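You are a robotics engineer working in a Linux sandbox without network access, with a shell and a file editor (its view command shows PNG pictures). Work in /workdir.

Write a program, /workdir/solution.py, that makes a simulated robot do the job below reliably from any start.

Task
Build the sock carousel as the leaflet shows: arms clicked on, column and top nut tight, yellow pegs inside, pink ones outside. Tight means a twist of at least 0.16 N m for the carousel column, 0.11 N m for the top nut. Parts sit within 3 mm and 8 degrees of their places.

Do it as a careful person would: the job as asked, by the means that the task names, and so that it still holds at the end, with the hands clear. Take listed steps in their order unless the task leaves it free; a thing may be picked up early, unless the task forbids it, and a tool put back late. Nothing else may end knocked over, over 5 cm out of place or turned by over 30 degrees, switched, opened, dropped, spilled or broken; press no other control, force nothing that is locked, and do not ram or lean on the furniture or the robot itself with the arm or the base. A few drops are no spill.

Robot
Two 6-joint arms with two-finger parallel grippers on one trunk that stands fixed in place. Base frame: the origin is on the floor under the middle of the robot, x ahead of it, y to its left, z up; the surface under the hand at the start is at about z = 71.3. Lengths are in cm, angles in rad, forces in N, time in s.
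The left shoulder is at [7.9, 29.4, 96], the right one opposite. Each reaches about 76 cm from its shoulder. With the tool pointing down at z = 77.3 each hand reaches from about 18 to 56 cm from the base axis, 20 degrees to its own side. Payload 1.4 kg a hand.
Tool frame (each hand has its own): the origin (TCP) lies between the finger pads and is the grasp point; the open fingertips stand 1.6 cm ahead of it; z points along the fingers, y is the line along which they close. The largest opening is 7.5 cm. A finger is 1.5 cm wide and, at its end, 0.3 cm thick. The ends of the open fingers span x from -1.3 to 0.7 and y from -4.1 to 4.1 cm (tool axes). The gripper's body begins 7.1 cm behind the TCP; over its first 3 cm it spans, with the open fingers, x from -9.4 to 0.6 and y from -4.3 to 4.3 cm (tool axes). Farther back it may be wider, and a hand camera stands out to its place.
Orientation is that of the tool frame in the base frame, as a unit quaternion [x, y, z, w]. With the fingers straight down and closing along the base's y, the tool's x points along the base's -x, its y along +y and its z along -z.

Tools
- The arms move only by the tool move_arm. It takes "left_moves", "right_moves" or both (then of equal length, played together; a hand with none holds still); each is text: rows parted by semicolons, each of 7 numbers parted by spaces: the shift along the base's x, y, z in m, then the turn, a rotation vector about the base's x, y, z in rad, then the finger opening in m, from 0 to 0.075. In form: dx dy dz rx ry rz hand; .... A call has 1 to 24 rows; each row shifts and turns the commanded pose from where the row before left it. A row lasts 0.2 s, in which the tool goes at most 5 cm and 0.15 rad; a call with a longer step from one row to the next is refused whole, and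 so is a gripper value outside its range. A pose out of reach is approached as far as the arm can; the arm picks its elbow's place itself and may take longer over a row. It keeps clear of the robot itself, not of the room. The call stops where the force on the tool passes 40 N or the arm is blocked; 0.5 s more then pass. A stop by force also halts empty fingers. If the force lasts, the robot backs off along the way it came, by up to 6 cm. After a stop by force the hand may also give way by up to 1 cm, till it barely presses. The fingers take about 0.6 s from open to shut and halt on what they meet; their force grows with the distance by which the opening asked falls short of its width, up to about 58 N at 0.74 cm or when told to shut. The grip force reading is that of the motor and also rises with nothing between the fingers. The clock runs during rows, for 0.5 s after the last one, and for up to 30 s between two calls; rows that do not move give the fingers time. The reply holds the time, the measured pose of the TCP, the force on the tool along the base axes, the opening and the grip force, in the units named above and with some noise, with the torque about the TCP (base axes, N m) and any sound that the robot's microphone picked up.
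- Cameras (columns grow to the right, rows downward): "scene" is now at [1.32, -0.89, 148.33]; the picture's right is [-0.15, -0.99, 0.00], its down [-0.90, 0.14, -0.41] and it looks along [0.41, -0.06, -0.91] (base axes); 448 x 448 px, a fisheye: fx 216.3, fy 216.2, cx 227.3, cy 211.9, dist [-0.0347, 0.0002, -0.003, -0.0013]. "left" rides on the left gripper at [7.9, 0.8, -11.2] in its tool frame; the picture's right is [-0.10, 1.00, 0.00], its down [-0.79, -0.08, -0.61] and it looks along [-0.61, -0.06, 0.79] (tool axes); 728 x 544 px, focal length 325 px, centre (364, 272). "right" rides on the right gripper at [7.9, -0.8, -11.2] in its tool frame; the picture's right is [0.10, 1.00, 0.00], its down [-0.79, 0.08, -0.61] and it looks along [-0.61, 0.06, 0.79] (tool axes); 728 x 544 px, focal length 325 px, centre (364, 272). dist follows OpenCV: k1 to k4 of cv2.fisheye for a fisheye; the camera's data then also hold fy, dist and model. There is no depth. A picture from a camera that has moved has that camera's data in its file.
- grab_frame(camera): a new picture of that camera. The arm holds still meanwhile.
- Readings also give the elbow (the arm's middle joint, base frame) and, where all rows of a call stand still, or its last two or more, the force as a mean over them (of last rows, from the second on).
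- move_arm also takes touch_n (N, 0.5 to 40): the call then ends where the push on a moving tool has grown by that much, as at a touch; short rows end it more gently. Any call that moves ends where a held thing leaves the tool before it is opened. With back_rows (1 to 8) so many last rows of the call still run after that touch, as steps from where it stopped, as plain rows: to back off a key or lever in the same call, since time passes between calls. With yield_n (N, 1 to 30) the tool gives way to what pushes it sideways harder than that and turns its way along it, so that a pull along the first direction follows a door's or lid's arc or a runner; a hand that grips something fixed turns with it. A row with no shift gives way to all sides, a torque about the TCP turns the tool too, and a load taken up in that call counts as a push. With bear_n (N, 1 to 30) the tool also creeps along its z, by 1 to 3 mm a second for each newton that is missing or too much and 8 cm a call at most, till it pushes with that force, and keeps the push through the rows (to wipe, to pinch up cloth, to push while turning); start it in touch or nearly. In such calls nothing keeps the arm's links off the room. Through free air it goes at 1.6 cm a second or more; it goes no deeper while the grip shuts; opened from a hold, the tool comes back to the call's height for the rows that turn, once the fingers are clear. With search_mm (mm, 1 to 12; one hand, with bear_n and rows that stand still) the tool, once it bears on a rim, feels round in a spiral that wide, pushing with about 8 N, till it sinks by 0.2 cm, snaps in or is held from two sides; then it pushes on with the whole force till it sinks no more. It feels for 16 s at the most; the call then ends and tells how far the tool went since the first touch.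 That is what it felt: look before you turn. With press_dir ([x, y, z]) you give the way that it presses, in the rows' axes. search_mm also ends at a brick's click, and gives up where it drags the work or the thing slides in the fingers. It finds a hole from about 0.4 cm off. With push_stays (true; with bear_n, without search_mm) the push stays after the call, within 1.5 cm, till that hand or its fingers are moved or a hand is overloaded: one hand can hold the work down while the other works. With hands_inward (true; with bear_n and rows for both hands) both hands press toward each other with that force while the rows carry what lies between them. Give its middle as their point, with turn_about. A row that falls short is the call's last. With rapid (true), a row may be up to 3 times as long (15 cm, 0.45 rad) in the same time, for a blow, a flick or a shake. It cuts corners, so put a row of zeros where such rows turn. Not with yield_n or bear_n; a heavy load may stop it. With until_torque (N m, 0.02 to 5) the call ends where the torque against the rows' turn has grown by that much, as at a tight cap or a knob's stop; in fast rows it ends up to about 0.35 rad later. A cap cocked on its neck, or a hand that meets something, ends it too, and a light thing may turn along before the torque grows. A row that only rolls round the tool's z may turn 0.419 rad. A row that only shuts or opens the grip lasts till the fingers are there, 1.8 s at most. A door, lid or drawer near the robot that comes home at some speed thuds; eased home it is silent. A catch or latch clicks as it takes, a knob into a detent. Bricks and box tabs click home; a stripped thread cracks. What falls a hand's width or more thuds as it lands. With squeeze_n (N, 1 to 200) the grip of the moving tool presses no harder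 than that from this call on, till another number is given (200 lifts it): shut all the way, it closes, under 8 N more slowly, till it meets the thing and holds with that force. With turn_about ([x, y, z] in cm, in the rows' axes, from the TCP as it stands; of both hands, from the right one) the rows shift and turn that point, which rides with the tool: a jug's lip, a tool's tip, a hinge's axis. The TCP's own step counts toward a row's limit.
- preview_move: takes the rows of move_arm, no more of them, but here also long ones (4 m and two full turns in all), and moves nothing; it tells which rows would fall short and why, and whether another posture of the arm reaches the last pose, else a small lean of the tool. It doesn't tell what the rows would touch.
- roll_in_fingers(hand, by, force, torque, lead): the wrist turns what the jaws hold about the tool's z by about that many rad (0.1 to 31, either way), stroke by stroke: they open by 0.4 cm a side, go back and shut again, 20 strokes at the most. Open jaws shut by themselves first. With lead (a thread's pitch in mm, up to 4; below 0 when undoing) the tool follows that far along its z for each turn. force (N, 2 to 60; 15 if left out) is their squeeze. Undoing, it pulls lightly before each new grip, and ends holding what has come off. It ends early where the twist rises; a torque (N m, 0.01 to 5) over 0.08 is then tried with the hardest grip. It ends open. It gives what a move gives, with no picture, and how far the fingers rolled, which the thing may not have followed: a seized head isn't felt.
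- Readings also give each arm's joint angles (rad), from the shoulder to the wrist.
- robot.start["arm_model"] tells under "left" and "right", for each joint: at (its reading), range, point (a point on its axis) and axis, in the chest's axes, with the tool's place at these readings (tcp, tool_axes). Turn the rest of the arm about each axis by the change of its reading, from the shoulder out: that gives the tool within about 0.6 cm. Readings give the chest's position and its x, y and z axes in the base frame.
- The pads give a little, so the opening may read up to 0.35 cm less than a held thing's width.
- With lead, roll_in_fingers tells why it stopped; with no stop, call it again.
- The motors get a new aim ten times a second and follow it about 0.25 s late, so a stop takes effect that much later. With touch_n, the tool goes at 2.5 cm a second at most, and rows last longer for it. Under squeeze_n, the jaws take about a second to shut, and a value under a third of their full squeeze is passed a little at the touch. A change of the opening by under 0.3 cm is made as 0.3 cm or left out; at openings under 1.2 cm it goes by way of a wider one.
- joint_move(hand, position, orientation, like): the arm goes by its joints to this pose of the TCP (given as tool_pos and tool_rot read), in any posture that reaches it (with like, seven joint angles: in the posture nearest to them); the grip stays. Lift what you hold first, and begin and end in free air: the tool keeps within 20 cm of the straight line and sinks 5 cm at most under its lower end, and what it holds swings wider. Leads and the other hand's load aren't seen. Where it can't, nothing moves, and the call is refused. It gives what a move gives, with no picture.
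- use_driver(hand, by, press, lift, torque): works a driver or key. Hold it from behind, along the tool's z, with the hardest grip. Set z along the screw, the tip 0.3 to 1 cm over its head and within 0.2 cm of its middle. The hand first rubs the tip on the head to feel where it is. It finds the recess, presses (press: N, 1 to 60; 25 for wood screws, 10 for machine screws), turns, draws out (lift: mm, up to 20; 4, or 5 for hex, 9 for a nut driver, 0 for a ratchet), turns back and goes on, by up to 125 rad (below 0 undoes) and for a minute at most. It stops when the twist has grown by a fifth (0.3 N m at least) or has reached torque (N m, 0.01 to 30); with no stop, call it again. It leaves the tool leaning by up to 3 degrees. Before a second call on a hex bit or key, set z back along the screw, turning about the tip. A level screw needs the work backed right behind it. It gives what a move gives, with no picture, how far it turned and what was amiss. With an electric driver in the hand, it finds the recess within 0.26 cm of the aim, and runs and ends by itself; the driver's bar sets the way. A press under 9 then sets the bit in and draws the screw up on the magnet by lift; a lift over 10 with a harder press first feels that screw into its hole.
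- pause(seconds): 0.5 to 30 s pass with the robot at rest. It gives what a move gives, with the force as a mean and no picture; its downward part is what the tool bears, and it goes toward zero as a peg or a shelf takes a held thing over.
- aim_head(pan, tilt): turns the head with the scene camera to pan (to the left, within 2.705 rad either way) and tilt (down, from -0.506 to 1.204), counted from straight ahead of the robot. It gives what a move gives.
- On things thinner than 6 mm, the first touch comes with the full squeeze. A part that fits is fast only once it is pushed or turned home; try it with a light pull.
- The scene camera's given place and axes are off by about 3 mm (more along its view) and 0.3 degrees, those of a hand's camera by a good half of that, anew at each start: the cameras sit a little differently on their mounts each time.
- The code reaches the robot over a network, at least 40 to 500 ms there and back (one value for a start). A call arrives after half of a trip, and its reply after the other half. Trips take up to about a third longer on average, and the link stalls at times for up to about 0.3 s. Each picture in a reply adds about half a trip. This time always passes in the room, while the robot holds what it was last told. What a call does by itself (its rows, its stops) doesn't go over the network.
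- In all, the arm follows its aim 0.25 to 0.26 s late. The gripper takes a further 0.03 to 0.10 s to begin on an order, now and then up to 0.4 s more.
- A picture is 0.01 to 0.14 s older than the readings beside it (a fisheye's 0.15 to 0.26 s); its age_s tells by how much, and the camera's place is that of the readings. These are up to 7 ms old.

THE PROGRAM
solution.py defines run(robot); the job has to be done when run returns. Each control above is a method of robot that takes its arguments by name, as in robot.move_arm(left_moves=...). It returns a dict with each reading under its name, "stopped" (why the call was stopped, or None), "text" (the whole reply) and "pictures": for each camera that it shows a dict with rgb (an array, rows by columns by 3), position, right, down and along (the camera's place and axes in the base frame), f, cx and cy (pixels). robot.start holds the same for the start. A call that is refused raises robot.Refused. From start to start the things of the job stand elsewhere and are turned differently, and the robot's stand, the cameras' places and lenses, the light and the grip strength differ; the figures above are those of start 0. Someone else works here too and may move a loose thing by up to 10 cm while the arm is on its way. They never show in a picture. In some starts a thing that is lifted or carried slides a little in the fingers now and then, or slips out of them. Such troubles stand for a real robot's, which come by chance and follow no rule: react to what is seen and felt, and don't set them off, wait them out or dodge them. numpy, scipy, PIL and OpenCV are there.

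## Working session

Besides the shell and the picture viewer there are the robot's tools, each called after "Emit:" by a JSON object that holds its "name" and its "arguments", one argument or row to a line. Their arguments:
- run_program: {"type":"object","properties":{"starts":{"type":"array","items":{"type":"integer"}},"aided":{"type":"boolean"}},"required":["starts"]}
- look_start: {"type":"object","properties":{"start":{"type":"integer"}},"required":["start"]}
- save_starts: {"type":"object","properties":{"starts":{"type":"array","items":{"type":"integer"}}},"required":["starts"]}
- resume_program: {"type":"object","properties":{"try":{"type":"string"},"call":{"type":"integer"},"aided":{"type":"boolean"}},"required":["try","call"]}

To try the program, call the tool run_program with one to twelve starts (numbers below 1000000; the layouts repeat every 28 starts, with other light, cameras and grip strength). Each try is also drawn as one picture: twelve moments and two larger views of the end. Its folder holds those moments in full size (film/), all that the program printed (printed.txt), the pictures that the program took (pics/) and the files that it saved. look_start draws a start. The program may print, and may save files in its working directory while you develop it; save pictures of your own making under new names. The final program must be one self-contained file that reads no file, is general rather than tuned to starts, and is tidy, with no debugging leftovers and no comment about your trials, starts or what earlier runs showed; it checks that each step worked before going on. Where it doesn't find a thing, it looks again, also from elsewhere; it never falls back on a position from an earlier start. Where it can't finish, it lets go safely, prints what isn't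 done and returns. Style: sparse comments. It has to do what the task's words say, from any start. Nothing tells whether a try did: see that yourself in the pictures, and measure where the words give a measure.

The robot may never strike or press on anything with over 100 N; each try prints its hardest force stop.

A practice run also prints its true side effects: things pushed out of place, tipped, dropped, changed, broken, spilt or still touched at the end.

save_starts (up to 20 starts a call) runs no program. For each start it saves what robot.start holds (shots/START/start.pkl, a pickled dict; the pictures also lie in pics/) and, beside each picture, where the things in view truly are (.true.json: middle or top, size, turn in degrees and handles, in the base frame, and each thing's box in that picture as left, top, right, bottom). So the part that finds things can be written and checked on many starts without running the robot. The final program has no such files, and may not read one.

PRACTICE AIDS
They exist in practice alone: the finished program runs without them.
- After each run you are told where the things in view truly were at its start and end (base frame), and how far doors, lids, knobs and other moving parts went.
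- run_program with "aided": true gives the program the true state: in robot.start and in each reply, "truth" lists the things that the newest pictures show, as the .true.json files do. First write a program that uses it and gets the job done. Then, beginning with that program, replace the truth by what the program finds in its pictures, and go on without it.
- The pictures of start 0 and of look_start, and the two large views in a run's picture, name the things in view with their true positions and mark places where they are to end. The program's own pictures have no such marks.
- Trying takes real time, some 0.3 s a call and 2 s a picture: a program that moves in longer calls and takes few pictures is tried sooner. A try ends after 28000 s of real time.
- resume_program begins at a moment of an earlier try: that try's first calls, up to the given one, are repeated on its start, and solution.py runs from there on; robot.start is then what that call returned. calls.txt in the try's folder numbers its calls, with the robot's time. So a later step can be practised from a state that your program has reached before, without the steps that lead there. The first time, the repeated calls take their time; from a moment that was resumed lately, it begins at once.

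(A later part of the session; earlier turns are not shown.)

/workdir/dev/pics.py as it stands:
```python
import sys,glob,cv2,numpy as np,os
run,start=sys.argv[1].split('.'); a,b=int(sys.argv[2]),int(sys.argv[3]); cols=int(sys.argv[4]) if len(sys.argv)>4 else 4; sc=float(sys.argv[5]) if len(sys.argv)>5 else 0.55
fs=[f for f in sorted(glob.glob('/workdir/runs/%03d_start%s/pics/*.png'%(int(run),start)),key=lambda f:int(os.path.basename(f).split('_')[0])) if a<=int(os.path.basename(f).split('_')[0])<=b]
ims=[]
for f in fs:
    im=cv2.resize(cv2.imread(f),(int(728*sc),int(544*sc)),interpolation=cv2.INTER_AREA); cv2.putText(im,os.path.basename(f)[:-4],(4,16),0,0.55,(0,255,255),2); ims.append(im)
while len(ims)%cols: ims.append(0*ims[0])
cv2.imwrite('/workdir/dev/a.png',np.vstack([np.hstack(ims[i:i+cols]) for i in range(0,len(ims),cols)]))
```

View /workdir/dev/a.png

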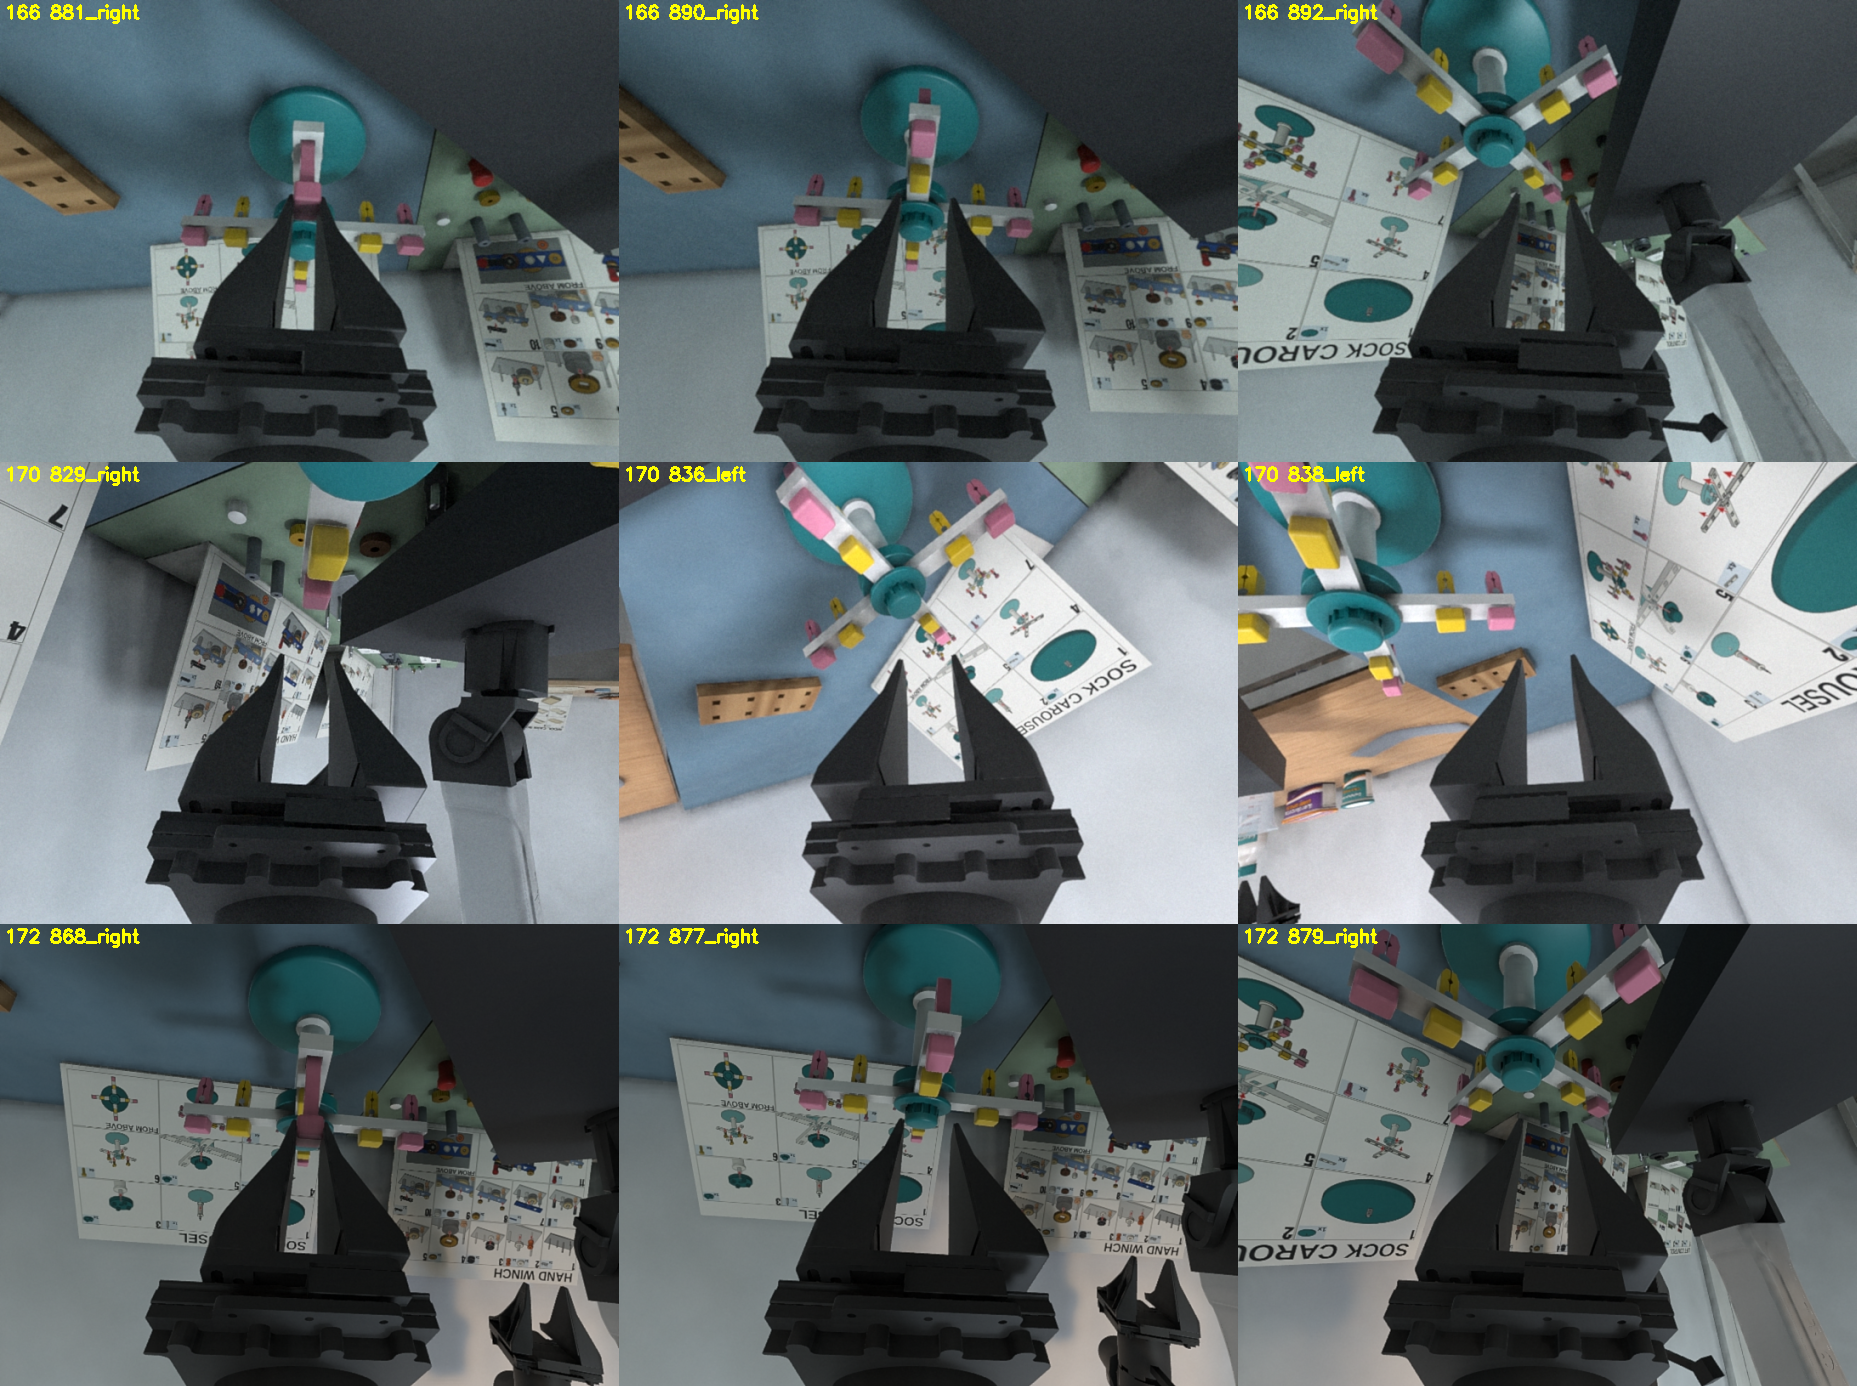

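```bash
cd /workdir && ls runs/096_start163; head -5 runs/096_start163/calls.txt; for s in 163 164 165 166 167 168 169 170 171 172 173 174; do echo == $s; grep -v -E '^[0-9]+ [0-9.]+ s [a-z_]+$' runs/096_start$s/calls.txt | head -12 | cut -c1-220; done; python3 dev/pics.py 96.163 0 130 6 0.42
```

```text
calls.txt
film
film.png
pics
printed.txt
solution.py
1 1.1 s joint_move
2 5.9 s move_arm
3 7.2 s joint_move
4 11.8 s move_arm
5 13.5 s aim_head
== 163
== 164
== 165
== 166
== 167
== 168
== 169
== 170
== 171
== 172
== 173
== 174
```

View /workdir/dev/a.png

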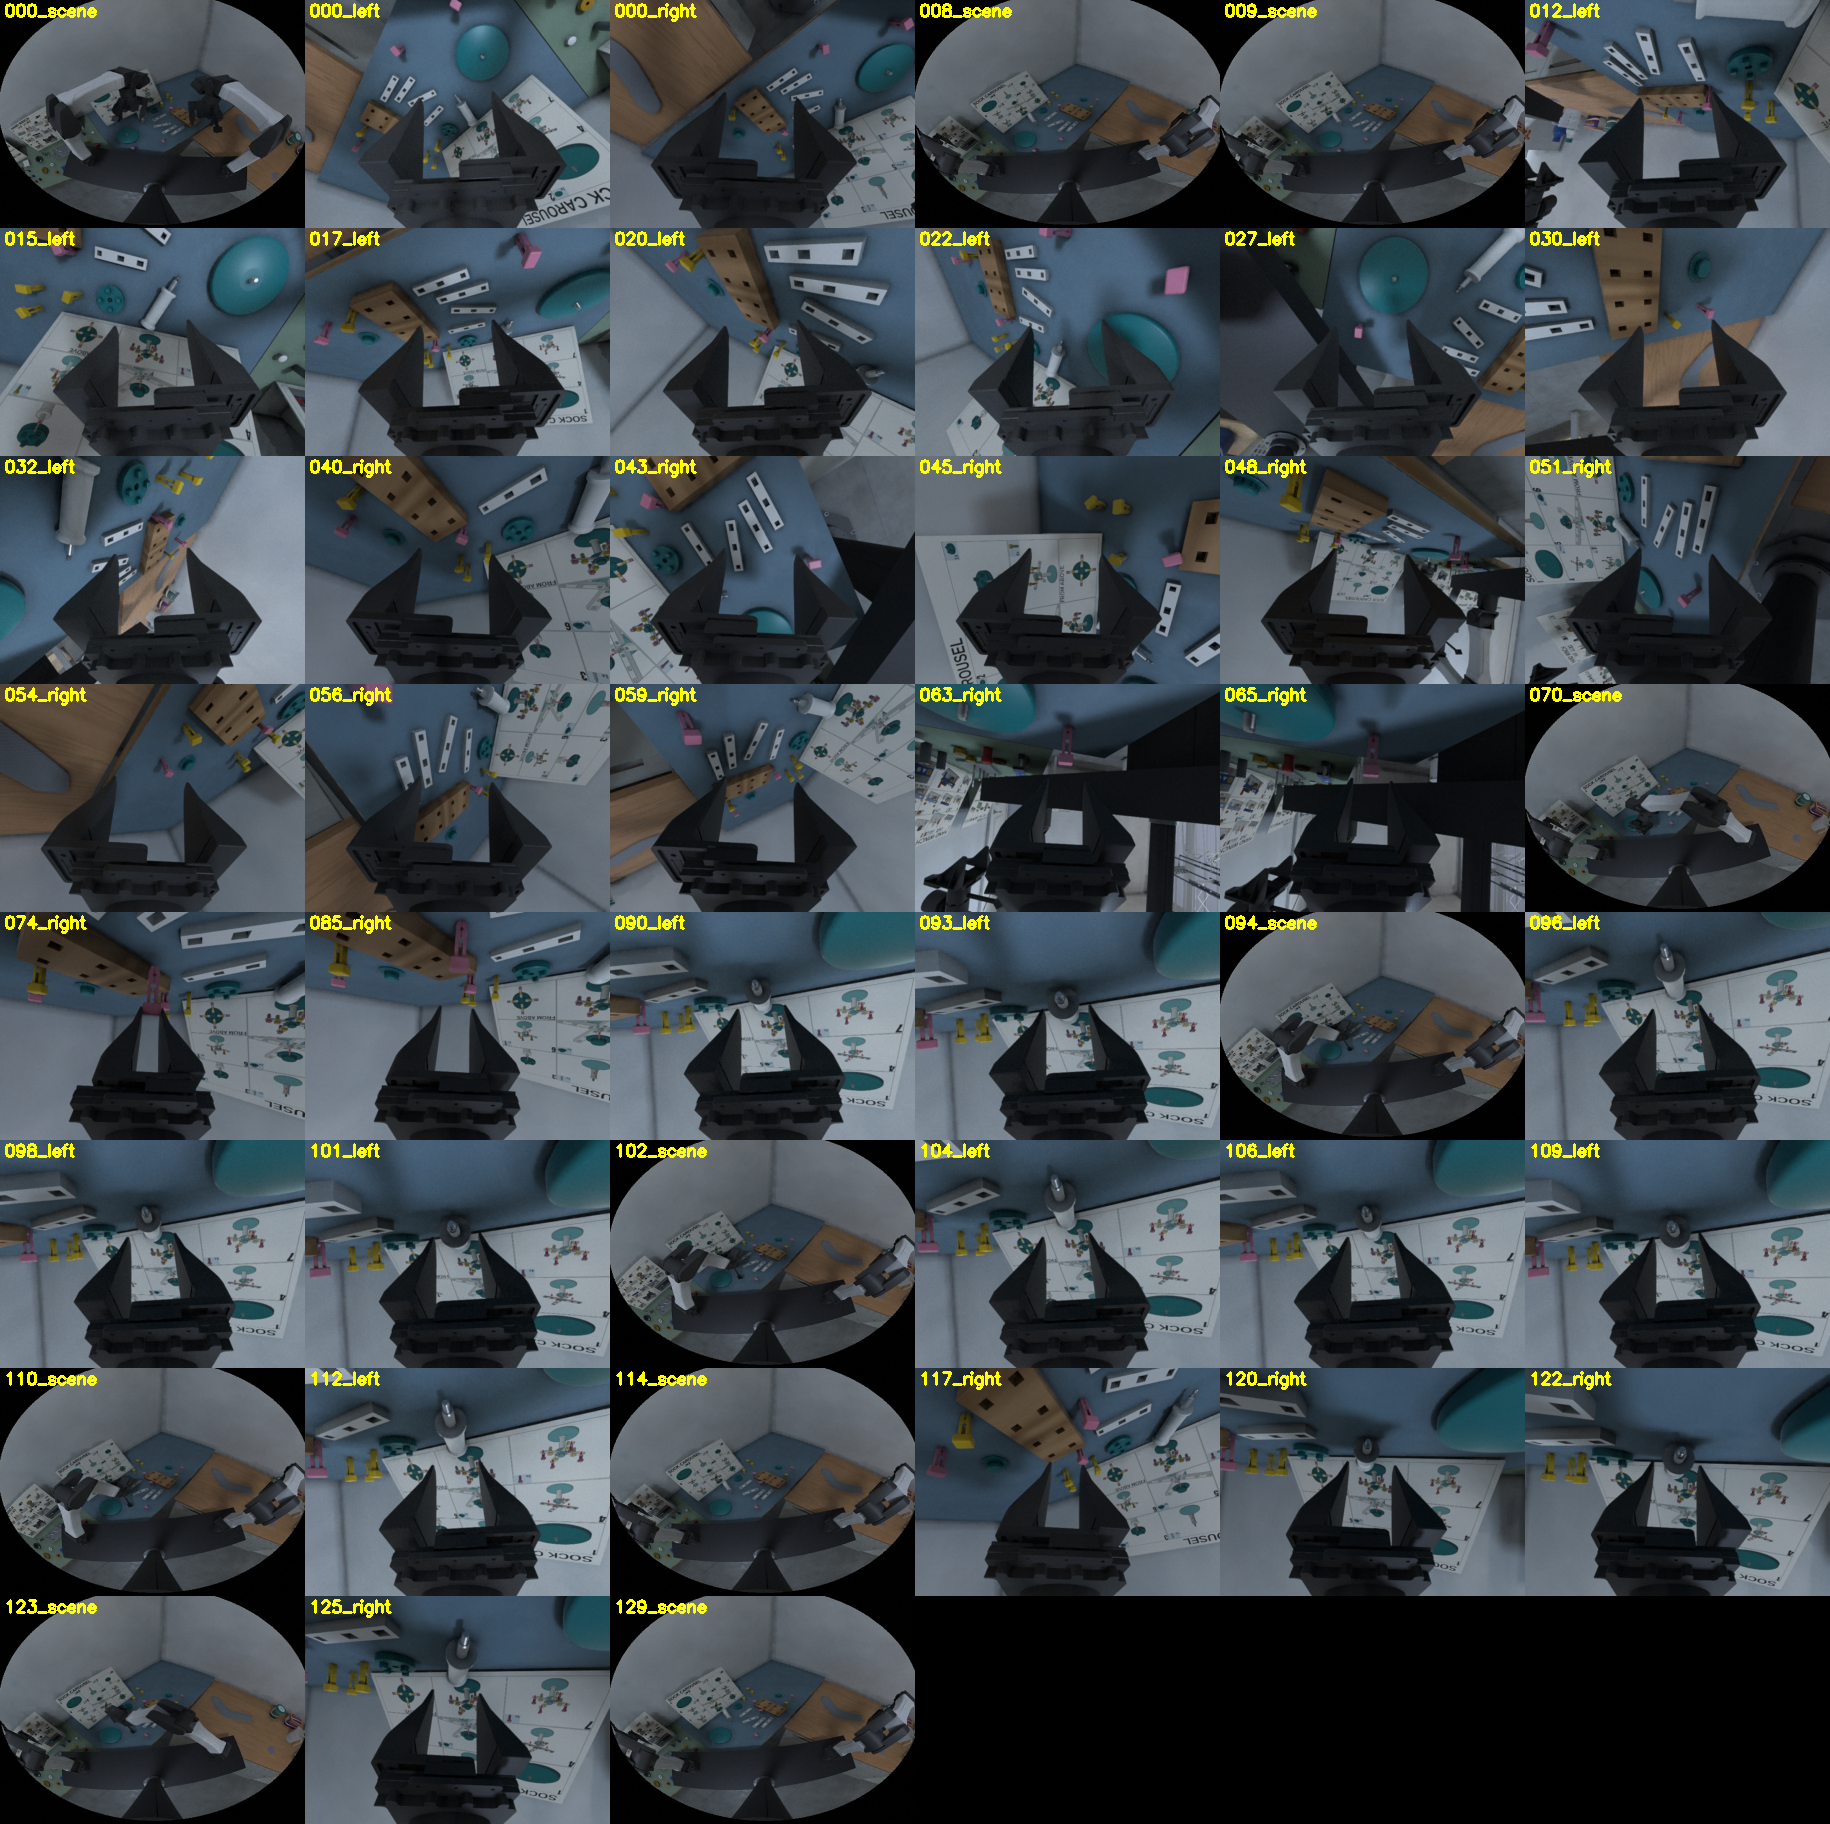

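```bash
cd /workdir && grep -n "not where it was" solution.py; sed -n 1627,2034p solution.py
```

```text
2209:            raise Trouble('the carousel is not where it was')
2369:        raise Trouble('the %s is not where it was' % kind.name)
# ---------------------------------------------------------------- the job

def tool_pose(at, facing, tilt=0.0, roll=0.0):
    """Fingers down, leaning their tips by tilt toward the heading facing, and rolled about themselves."""
    return pose(at) @ about(Z, facing) @ about(Y, PI - tilt) @ about(Z, roll)


PARKED = np.array([-1.2, -0.15, 1.8, 1.49, 0, 0])


class Workplace:
    def __init__(self, robot):
        self.robot, self.random = robot, np.random.default_rng(1)
        self.hands = [Hand(robot, name) for name in ('left', 'right')]
        self.carousel, self.tight, self.doubt = None, set(), 0
        self.tumbled, self.upturned, self.unseen = False, None, []
        for hand in self.hands:
            hand.anchor()
            hand.swing(np.r_[hand.aim[0], PARKED[1:]], self.parking(hand))
        robot.aim_head(pan=-0.15, tilt=0.95)
        self.room = Room(self.overview())
        self.ground = Heights.ground(self.room, self.hands)
        self.map = Map(self.room, self.hands)

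    def overview(self):
        plan = plan_view(self.robot.grab_frame(camera='scene')['pictures']['scene'])
        plan.view = View(None, None, None, plan.camera)
        return plan

    def follow_foot(self):
        """Finds the foot or the peg block again if the head sees bare table where it stood; tells whether the foot
        has been moved."""
        def bare(kind, frame):
            return plan.masks['table'][grow(plan.draw(kind.shape, frame), -5)].mean()
        plan, foot = self.overview(), self.carousel.frame
        for block in self.map.sure(BLOCK):
            if bare(BLOCK, block.frame) > 0.06:
                self.map.put(BLOCK, snap(plan, BLOCK, block.frame, 11), 0.6, block)
        if bare(FOOT, foot) > 0.12:
            self.carousel.frame = snap(plan, FOOT, foot, 13)
        return length((self.carousel.frame - foot)[:3, 3]) > 1.5

    def loose(self, kind):
        return kind.count - (self.carousel.count(kind) if self.carousel else 0)

    @staticmethod
    def parking(hand):
        return PARKED * [hand.side, 1, 1, 1, 1, 1]

    def heights(self, *without, spin=0.0):
        def bulk(part):
            unsteady = part.kind in PEGS.values() and part.upright and part.frame[2, 3] < TABLE + 0.3
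            return BERTH if unsteady else part.kind.shape
        bodies = [(bulk(part), part.frame) for part in self.map.parts if part not in without]
        return Heights(self.ground, bodies + (self.carousel.bodies(spin) if self.carousel else []))

    @staticmethod
    def route(hand, goal, points, heights, margin):
        """Stops on a free way to goal: straight if it can be, else over higher or drawn-in postures."""
        def clear(a, b):
            path = hand.paced(a, b, 1.5)
            need = np.full(len(path), margin)
            need[:4], need[-4:] = min(margin, ends.get(id(a), margin)), min(margin, ends.get(id(b), margin))
            return (heights.arm_clearance(hand, path, points) >= np.maximum(need, MARGINS[0])).all()

        def above(joints):
            lifted = [hand.joints_for(shifted(hand.tool(joints), rise * Z)) for rise in (4, 9, 15)]
            raised = [joints - [0, bend, 0, 0, 0, 0] for bend in (0.15, 0.35)]
            drawn = [np.r_[joints[0], lift, 1.55, 1.3, 0, joints[5]] for lift in (0.1, -0.3)]
            stops = lifted + raised + drawn
            return [joints] + [stop for stop in stops if hand.leeway(stop) > 0.02 and clear(joints, stop)]
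        start = hand.joints.copy()
        ends = {id(joints): float(heights.arm_clearance(hand, joints[None], points)[0]) for joints in (start, goal)}
        if clear(start, goal):
            return [goal]
        pairs = [(a, b) for b in above(goal) for a in above(start)]
        for a, b in sorted(pairs, key=lambda ab: length(ab[0] - start) + length(ab[0] - ab[1]) + length(ab[1] - goal)):
            if clear(a, b):
                return [stop for stop in (a, b) if stop is not start and stop is not goal] + [goal]
        return None

    @staticmethod
    def draw_clear(hand, points, heights):
        """Takes an arm that has no room, or a load from under the carousel's arms, out into the open."""
        steps = np.arange(1, 13)[:, None]
        ways = np.vstack([outward(yaws(16, 2 * PI)), 0 * Z])[:, None] * steps + np.minimum(steps, 2) * Z
        joints = hand.joints_for(shifted(hand.here, ways))
        costs = 1 + heights.crowding(arm_points(hand.links(np.nan_to_num(joints)), points))
        costs = np.where(hand.leeway(joints) > -0.02, costs, np.inf).cumsum(1)
        costs[heights.arm_clearance(hand, joints, points) < 0.6] = np.inf
        way, step = np.unravel_index(costs.argmin(), costs.shape)
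        if np.isfinite(costs[way, step]):
            hand.follow(joints[way, :step + 1])

    def park(self, hands):
        for hand in hands:
            if np.abs(hand.aim - self.parking(hand)).max() > 0.15:
                self.go(hand, self.parking(hand))
            hand.anchored = False

    def travel(self, hand, goal, opening=None):
        self.park([other for other in self.hands if other is not hand])
        self.go(hand, goal, opening)

    def go(self, hand, goal, opening=None):
        if not hand.anchored:
            hand.anchor()
        hand.leads, heights, points = hand.usual_leads, self.heights(), hand.points()
        if opening is not None:
            points = hand_points(min(opening, WIDE))
            swept = np.vstack([hand_points(width) for width in np.linspace(hand.width, min(opening, WIDE), 6)])
            for _ in range(3):
                if heights.clearance(carry(hand.here, swept)) < 0.6:
                    hand.lift(2.5)
        if not heights.arm_clearance(hand, hand.joints[None], points)[0]:
            self.draw_clear(hand, points, heights)
        if hand.leeway(goal) < -0.02:
            raise Trouble('the %s arm does not reach so far' % hand.name)
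        routes = (self.route(hand, goal, points, heights, margin) for margin in (2.0, 1.0, 0.6))
        stops = next(filter(None, routes), None)
        if not stops:
            raise NoWay('no free way for the %s arm' % hand.name)
        if not hand.swing(*stops, opening=opening):
            raise Trouble('the %s arm was stopped: %s' % (hand.name, hand.reply['stopped']))

    def take_in(self, picture, slack):
        scene = picture.covered(self.carousel.pieces() if self.carousel else [], 0.2)
        blocks = detect(scene, self.room, slack, [BLOCK])
        known = [block for block in blocks if block.score > 0.7] or self.map.sure(BLOCK) * (slack < 1)
        behind = scene.covered([(BLOCK.shape, block.frame) for block in known], 0)
        kinds = [kind for kind in KINDS[:-1] if self.loose(kind)]
        strays = [kind for kind in kinds if slack < 1
                  and sum(part.merit > 0.75 and not part.perched for part in self.map.of(kind)) < self.loose(kind)]
        self.map.absorb(scene, detect(behind, self.room, slack, kinds, strays, self.tumbled) + blocks, slack)
        self.map.adjust()
        self.map.prune(self.loose)
        return scene

    def scan(self, hand):
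        known = sum(view.arm is hand and len(view.notes) > 1 for view in self.map.views)
        return self.take_in(hand.look(), 1.0 if known < 2 else 0.6 if known < 5 else 0.25)

    def look_from(self, hand, joints):
        try:
            self.travel(hand, joints)
        except NoWay:
            return
        self.scan(hand)

    def viewpoints(self, hand, spots, weights, size):
        """Free postures that look toward these spots, and which of the spots each one shows."""
        rng = self.random
        aims = rng.choice(spots, size, p=weights / weights.sum()) + rng.normal(size=(size, 3)) * [4, 4, 0]
        tools = (tool_pose(aims, heading(aims - hand.shoulder[:3, 3]), rng.uniform(-0.15, 0.95, size))
                 @ about(X, rng.normal(0, 0.25, size)) @ about(Z, rng.uniform(-1.7, 1.7, size))
                 @ pose(np.outer(rng.uniform(11, 20, size), -Z)))
        joints = hand.joints_for(tools)
        joints = joints[(hand.leeway(joints) > 0.06) & (tools[:, 2, 3] > TABLE + 10)]
        joints = joints[self.heights().arm_clearance(hand, joints + [0, 0.06, 0, 0, 0, 0], hand_points(WIDE)) >= 2]
        local = carry(inverse(hand.camera(joints, 0.0, hand.errors)), spots)
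        across, down = (local[..., k] / np.maximum(local[..., 2], 0.1) for k in (0, 1))
        return joints, (np.abs(across) < 0.9) & (down > -0.7) & (down < -0.05) & (local[..., 2] < 33)

    def survey(self, hand, count):
        """Looks at the table from varied postures, chosen to show many parts and to tell the arm's errors apart."""
        looks = np.array([part.looks for part in self.map.parts], float)
        joints, shows = self.viewpoints(hand, np.array([part.middle for part in self.map.parts]), 1 + 0 * looks, 1500)
        trials = hand.errors + np.vstack([np.zeros(len(ERROR_SPREAD)), np.diag(ERROR_SPREAD) * 1e-3])
        cameras = hand.camera(joints[:, None], 0.0, trials)
        slopes = gap(cameras[:, 1:], cameras[:, :1]) * 1e3 * [1, 1, 1, 25, 25, 25] / 0.15
        slopes *= (np.minimum(shows.sum(1), 4)[:, None, None] / 4) ** 2
        known, chosen = np.eye(len(ERROR_SPREAD)), []
        for _ in range(count):
            gain = np.linalg.slogdet(np.eye(6) + np.swapaxes(slopes, 1, 2) @ np.linalg.inv(known) @ slopes)[1]
            best = np.argmax(gain + shows @ (1.5 / (1 + looks) ** 2))
            known, looks = known + slopes[best] @ slopes[best].T, looks + shows[best]
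            chosen.append(best)
        for step in range(count):
            best = min(chosen, key=lambda k: -shows[k].sum() if step < 2 else length(joints[k] - hand.aim))
            chosen.remove(best)
            self.look_from(hand, joints[best])

    def search(self, kind, count, looks):
        """Looks round the table until so many parts of this kind are known, first where the head sees their colour."""
        if len(self.map.sure(kind)) >= count:
            return True
        self.park(self.hands)
        plan = self.take_in(self.overview(), 0.3)
        plan = plan.covered([(other.shape, part.frame) for other in KINDS for part in self.map.sure(other)], 0.7)
        spots = box_points((10, -85, TABLE + 1), (85, 45, TABLE + 1), 2.5)
        spots = spots[self.room.holds(spots, 0.5)]
        colour = plan.masks[kind.colour] & plan.free & ~plan.draw(LEAFLET, self.room.leaflet)
        weights = 0.004 + cv2.blur(np.float32(colour), (17, 17))[plan.index(spots)]
        for hand in self.hands:
            weights += 0.03 * np.exp(-(length((spots - hand.last_held)[:, :2]) / 12) ** 2)
        for part in self.map.of(kind):
            if part not in self.map.sure(kind):
                weights += 0.3 * np.exp(-(length((spots - part.middle)[:, :2]) / 3) ** 2)
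        for _ in range(looks):
            options = [(hand, *view) for hand in self.hands
                       for view in zip(*self.viewpoints(hand, spots, weights, 300))]
            hand, joints, shows = max(options, key=lambda option: option[2] @ weights)
            self.look_from(hand, joints)
            weights[shows] *= 0.35
            if len(self.map.sure(kind)) >= count:
                return True
        return False

    @staticmethod
    def access(hand, frames, grips, heights, picking, rise=4.0):
        """For each grip, the cost of the best of these part poses (inf if none can be served), and that pose."""
        tools = (frames[:, None] @ grips.frames).reshape(-1, 4, 4)
        ways = -6 * tools[:, :3, 2] if picking else np.tile(rise * Z, (len(tools), 1))
        joints = hand.joints_for(shifted(tools[:, None], ways[:, None] * np.array([[0], [0.25], [0.6], [1]])))
        leeway = hand.leeway(joints).min(1).reshape(len(frames), -1)
        joints = joints.reshape(*leeway.shape, 4, 6)
        guess = 0.04 / np.maximum(leeway, 1e-3) + 0.1 * (joints[..., 0, 4:] ** 2).sum(-1)
        guess += 0.1 / (joints[..., 2].min(-1) - 0.3) ** 2
        for failure in hand.failures:
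            guess += 6 * np.exp(-(length(joints[..., 0, :] - failure) / 0.3) ** 2)
        guess[leeway < 0.015] = np.inf
        if picking or not grips.widths.any():
            guess += 2.5 * (heights.clearance(carry(tools, SIGHT_LINES)) == 0).reshape(guess.shape)
        costs = np.full(len(grips.widths), np.inf)
        chosen = np.zeros(len(costs), int)
        for k, opening in enumerate(grips.openings(1.8 if picking else 1.1)):
            points = hand_points(opening, pad_points(grips.widths[k]))
            order = np.argsort(guess[:, k])[:np.isfinite(guess[:, k]).sum()]
            order = order[heights.clearance(carry(tools.reshape(*leeway.shape, 4, 4)[order, k], points)) > 0]
            for batch in np.array_split(order, len(order) // 6 + 1):
                if len(batch) and guess[batch[0], k] + 0.15 < costs[k]:
                    room = heights.arm_clearance(hand, joints[batch, k], points).min(1)
                    total = np.where(room > 0, guess[batch, k] + 0.3 / (room + 0.05), np.inf)
                    if total.min() < costs[k]:
                        costs[k], chosen[k] = total.min(), batch[total.argmin()]
        return costs, frames[chosen]

    def free_spots(self, heights, radius):
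        """Places on the table with room round them, those in easy reach of both arms first."""
        room = cv2.distanceTransform(np.uint8(heights.top <= TABLE), cv2.DIST_L2, 5)[::5, ::5] * heights.STEP
        spots = np.c_[np.argwhere(room > -1) * 5 * heights.STEP + heights.CORNER, np.full(room.size, TABLE)]
        reach = np.array([length((spots - hand.shoulder[:3, 3])[:, :2]) for hand in self.hands])
        score = np.minimum(room.ravel(), radius + 4) - 0.2 * np.abs(reach.min(0) - 36) - 0.1 * reach.max(0)
        score -= 0.5 * np.maximum(0, 28 - spots[:, 0])
        score[(room.ravel() < radius + 0.5) | (reach.min(0) > 56) | ~self.room.holds(spots, radius + 1.5)] = -np.inf
        chosen = []
        while np.isfinite(score.max()) and len(chosen) < 14:
            chosen.append(spots[score.argmax()])
            score[length(spots - chosen[-1]) < 5] = -np.inf
        return chosen

    def stages(self, kind, source, heights):
        """Poses in which a part from source can be set down on the way: standing, or lying as it does."""
        here = point(source, kind.shape.middle)
        rests = [rest for rest, _, _ in kind.rests if rest[2, 2] > 0.9 or abs(rest[2, :3] @ source[2, :3]) > 0.7]
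        spots = self.free_spots(heights, 2.5) + [here] * bool(self.room.holds(here, 3))
        shape = cloud(kind.shape, 0.8)
        for spot in spots:
            for rest in rests:
                upright = rest[2, 2] > 0.9
                turns = yaws(1 if upright and kind in (COLUMN, HUB, NUT) else 12, 2 * PI)
                for yaw in turns[:6 if upright and kind.fold == 2 else 12]:
                    frame = lying_at(kind, rest, yaw, spot)
                    points = carry(frame, shape)
                    if heights.clearance(points + 0.2 * Z) >= 1 and self.room.holds(points, 1.5).all():
                        yield frame

    def pick_costs(self, hand, part, grips, heights):
        """Like access; a peg or a lying column may also be gripped askew, since the pads turn it true."""
        sources = variants(part.kind, part.frame)
        levels = np.round(point(grips.frames, 0.9 * Z)[:, 2]) * (not part.upright)
        costs, chosen = self.access(hand, sources, grips, heights, True)
        fees = (1.3, 3.5, 7, 9)[:4 if grips is PEG_CARRIES else 2]
        fees = fees if part.kind in PEGS.values() else (5, 7) * (part.kind is COLUMN and not part.upright)
        for (turn, fee), level in product(zip((0.3, 0.5, 0.65, 0.8), fees), set(levels[grips.widths < 5])):
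            if (costs + grips.costs).min() > fee + 1:
                rows, pivot = np.flatnonzero((levels == level) & (grips.widths < 5)), point(part.frame, level * Z)
                frames = np.vstack([pose(pivot, side * turn * Z) @ pose(-pivot) @ sources for side in (-1, 1)])
                askew, turned = self.access(hand, frames, grips[rows], heights, True)
                better = askew + fee < costs[rows]
                costs[rows[better]], chosen[rows[better]] = askew[better] + fee, turned[better]
        return costs, chosen

    def direct(self, part, ends, heights):
        """The moves that take a part straight to one of the ends, which are moves without a source."""
        for hand in self.hands:
            own = [end for end in ends if end.hand is hand]
            if own:
                grips = joined(end.grip for end in own)
                for end, cost, source in zip(own, *self.pick_costs(hand, part, grips, heights)):
                    if np.isfinite(cost):
                        yield replace(end, cost=end.cost + cost, part=part, source=source)

    def holds_on(self, part, heights):
        """For each hand, the best grips that it can take on a part where it lies, with their costs and sources."""
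        grips = (PEG_CARRIES if part.kind in PEGS.values() and part.upright
                 else EDGE_GRIPS if part.kind.on_edge(part.frame) else CARRIES[part.kind])
        for hand in self.hands:
            costs, sources = self.pick_costs(hand, part, grips, heights)
            order = np.argsort(costs + grips.costs)[:min(10, np.isfinite(costs).sum())]
            if len(order):
                yield hand, grips[order], (costs + grips.costs)[order], sources[order]

    def grip_cost(self, part, heights):
        return min((costs[0] for _, _, costs, _ in self.holds_on(part, heights)), default=FAR)

    def detours(self, part, onward):
        """Moves that set a part down elsewhere; onward gives the cost of going on from a pose."""
        kind, heights = part.kind, self.heights(part)
        holds = list(self.holds_on(part, heights))
        stages = list(self.stages(kind, part.frame, heights)) if holds else []
        moves, fee = [], DETOUR - 0.3 + 3 * (kind in PEGS.values())
        for index in self.random.permutation(len(stages))[:150]:
            options = []
            for hand, grips, costs, sources in holds:
                down, targets = self.access(hand, variants(kind, stages[index]), grips, heights, False)
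                k = np.argmin(costs + 2 * down)
                options.append(Move(fee + costs[k] + 2 * down[k], part, hand, grips[[k]], sources[k], targets[k]))
            move = min(options, key=lambda option: option.cost)
            if np.isfinite(move.cost):
                moves.append(replace(move, cost=move.cost + onward(move.target)))
            if sum(move.cost < FAR for move in moves) >= 10:
                break
        return moves

    def remoteness(self, place):
        return abs(min(length((place - hand.shoulder[:3, 3])[:2]) for hand in self.hands) - 42)

    def drags(self, part, heights):
        """Moves that slide a part over the table with the shut fingertips; a peg is laid down by that."""
        if part.kind not in HANDLES or part.perched:
            return
        body, points = carry(part.frame, cloud(part.kind.shape, 0.8)) + 0.2 * Z, hand_points(0)
        ways = outward(yaws(16, 2 * PI) + heading(part.frame[:3, 0]))[:, None] * np.arange(1, 13)[:, None]
        swept = body + ways[:, :, None]
        free = (heights.clearance(swept) >= np.minimum(0.1 * np.arange(1, 13), 0.6)) & self.room.holds(swept, 0).all(-1)
        free[:, 0] = True
        for hand, handle in product(self.hands, HANDLES[part.kind]):
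            grips, spots = handle.grips, carry(part.frame, handle.spots)
            within = np.digitize(spots[:, 2] - part.middle[2], handle.band) == 1
            for spot in spots[within & (handle.upright == part.upright)]:
                inward = (part.middle - spot) * (X + Y)
                behind, beside = ways[:, 0] @ unit(inward), length(np.cross(ways[:, 0], inward))
                rows = np.flatnonzero(free[:, 1] & ((behind > 0) & (beside < handle.hooks) | (not handle.hooks)))
                if not len(rows) or length((spot - hand.shoulder[:3, 3])[:2]) > 79:
                    continue
                costs, sources = self.access(hand, pose(spot) @ about(Z, yaws(24, 2 * PI)), grips, heights, False)
                for k in np.argsort(costs + grips.costs)[:min(4, np.isfinite(costs).sum())]:
                    tool = sources[k] @ grips.frames[k]
                    joints = hand.joints_for(shifted(tool, ways[rows] - 0.2 * handle.hooks * Z))
                    room = np.minimum.accumulate(heights.arm_clearance(hand, joints, points) * free[rows], 1)
                    # the flank of a leaning finger is a wedge, and drives the part off its way
                    flank = np.cross(tool[:3, 2], ways[rows, 0])[:, 2] * bool(handle.hooks and part.upright)
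                    for row, step in np.argwhere(room > 0):
                        if step + 1 in handle.spans:
                            cost = handle.cost + costs[k] + grips.costs[k] + 0.3 / (room[row, step] + 0.05)
                            cost += (1 - handle.share) * (3 - behind[rows[row]] + self.random.random())
                            target = shifted(sources[k], ways[rows[row], step])
                            yield Move(cost + 12 * flank[row] ** 2, part, hand, grips[[k]], sources[k], target,
                                       handle=handle)

    def shifts(self, part, onward):
        """The most promising drags, with the cost of going on; toward the edge of reach only as a last resort."""
        best = {}
        for move in sorted(self.drags(part, self.heights(part)), key=lambda option: -option.cost):
            best[tuple(np.round(move.way, 1))] = move
        moves = sorted(best.values(), key=lambda move: move.cost + 0.3 * self.remoteness(part.middle + move.way))
        for move in moves[:24]:
            cost = move.cost + onward(shifted(part.frame, move.way))
            recedes = self.remoteness(part.middle + move.way) > max(self.remoteness(part.middle), 18)
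            if cost < FAR or not recedes:
                yield replace(move, cost=cost + FAR * recedes)

    def outlook(self, part):
        """A function that tells how hard the part is to grip in a pose, once all is gone but the finished carousel."""
        blocks = [(BLOCK.shape, block.frame) for block in self.map.of(BLOCK)]
        heights = Heights(self.ground, [(ENVELOPE, self.carousel.frame)] + blocks)
        return lambda frame: self.grip_cost(replace(part, frame=frame), heights)

    def clearings(self, part):
        """Moves that take a neighbour out of the way of a part that no hand can get at."""
        def effort(*gone):
            heights = self.heights(part, *gone)
            gains = ((move, self.remoteness(part.middle) - self.remoteness(part.middle + move.way))
                     for move in self.drags(part, heights))
            return min([costs[0] for _, _, costs, _ in self.holds_on(part, heights)]
                       or [FAR + move.cost - gain for move, gain in gains if gain > 1] or [np.inf])
        blockers = [other for other in self.map.parts if other is not part and other.kind in GRIPS
                    and length(other.middle - part.middle) < 24]
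        least = effort(*blockers)
        if effort() <= least + 3:
            return []
        for other in sorted(blockers, key=lambda other: -length(other.middle - part.middle)):
            if effort(*(rest for rest in blockers if rest is not other)) <= least + 3:
                blockers.remove(other)
        moves = []
        for other in blockers:
            outlook = self.outlook(other)
            moves += self.detours(other, lambda frame: outlook(frame) + max(0, 22 - length(frame[:3, 3] - part.middle)))
        return moves


DETOUR, SPIN, FAR = 2.0, 1.2, 30.0
BERTH = Shape().solid(*rounded_box((1.4, 1.1, 1.0), 0.6, PEG_TOP - 0.65))
ENVELOPE = Shape().solid(ring(11.3, 0), ring(11.3, 15))


# ---------------------------------------------------------------- the carousel
```

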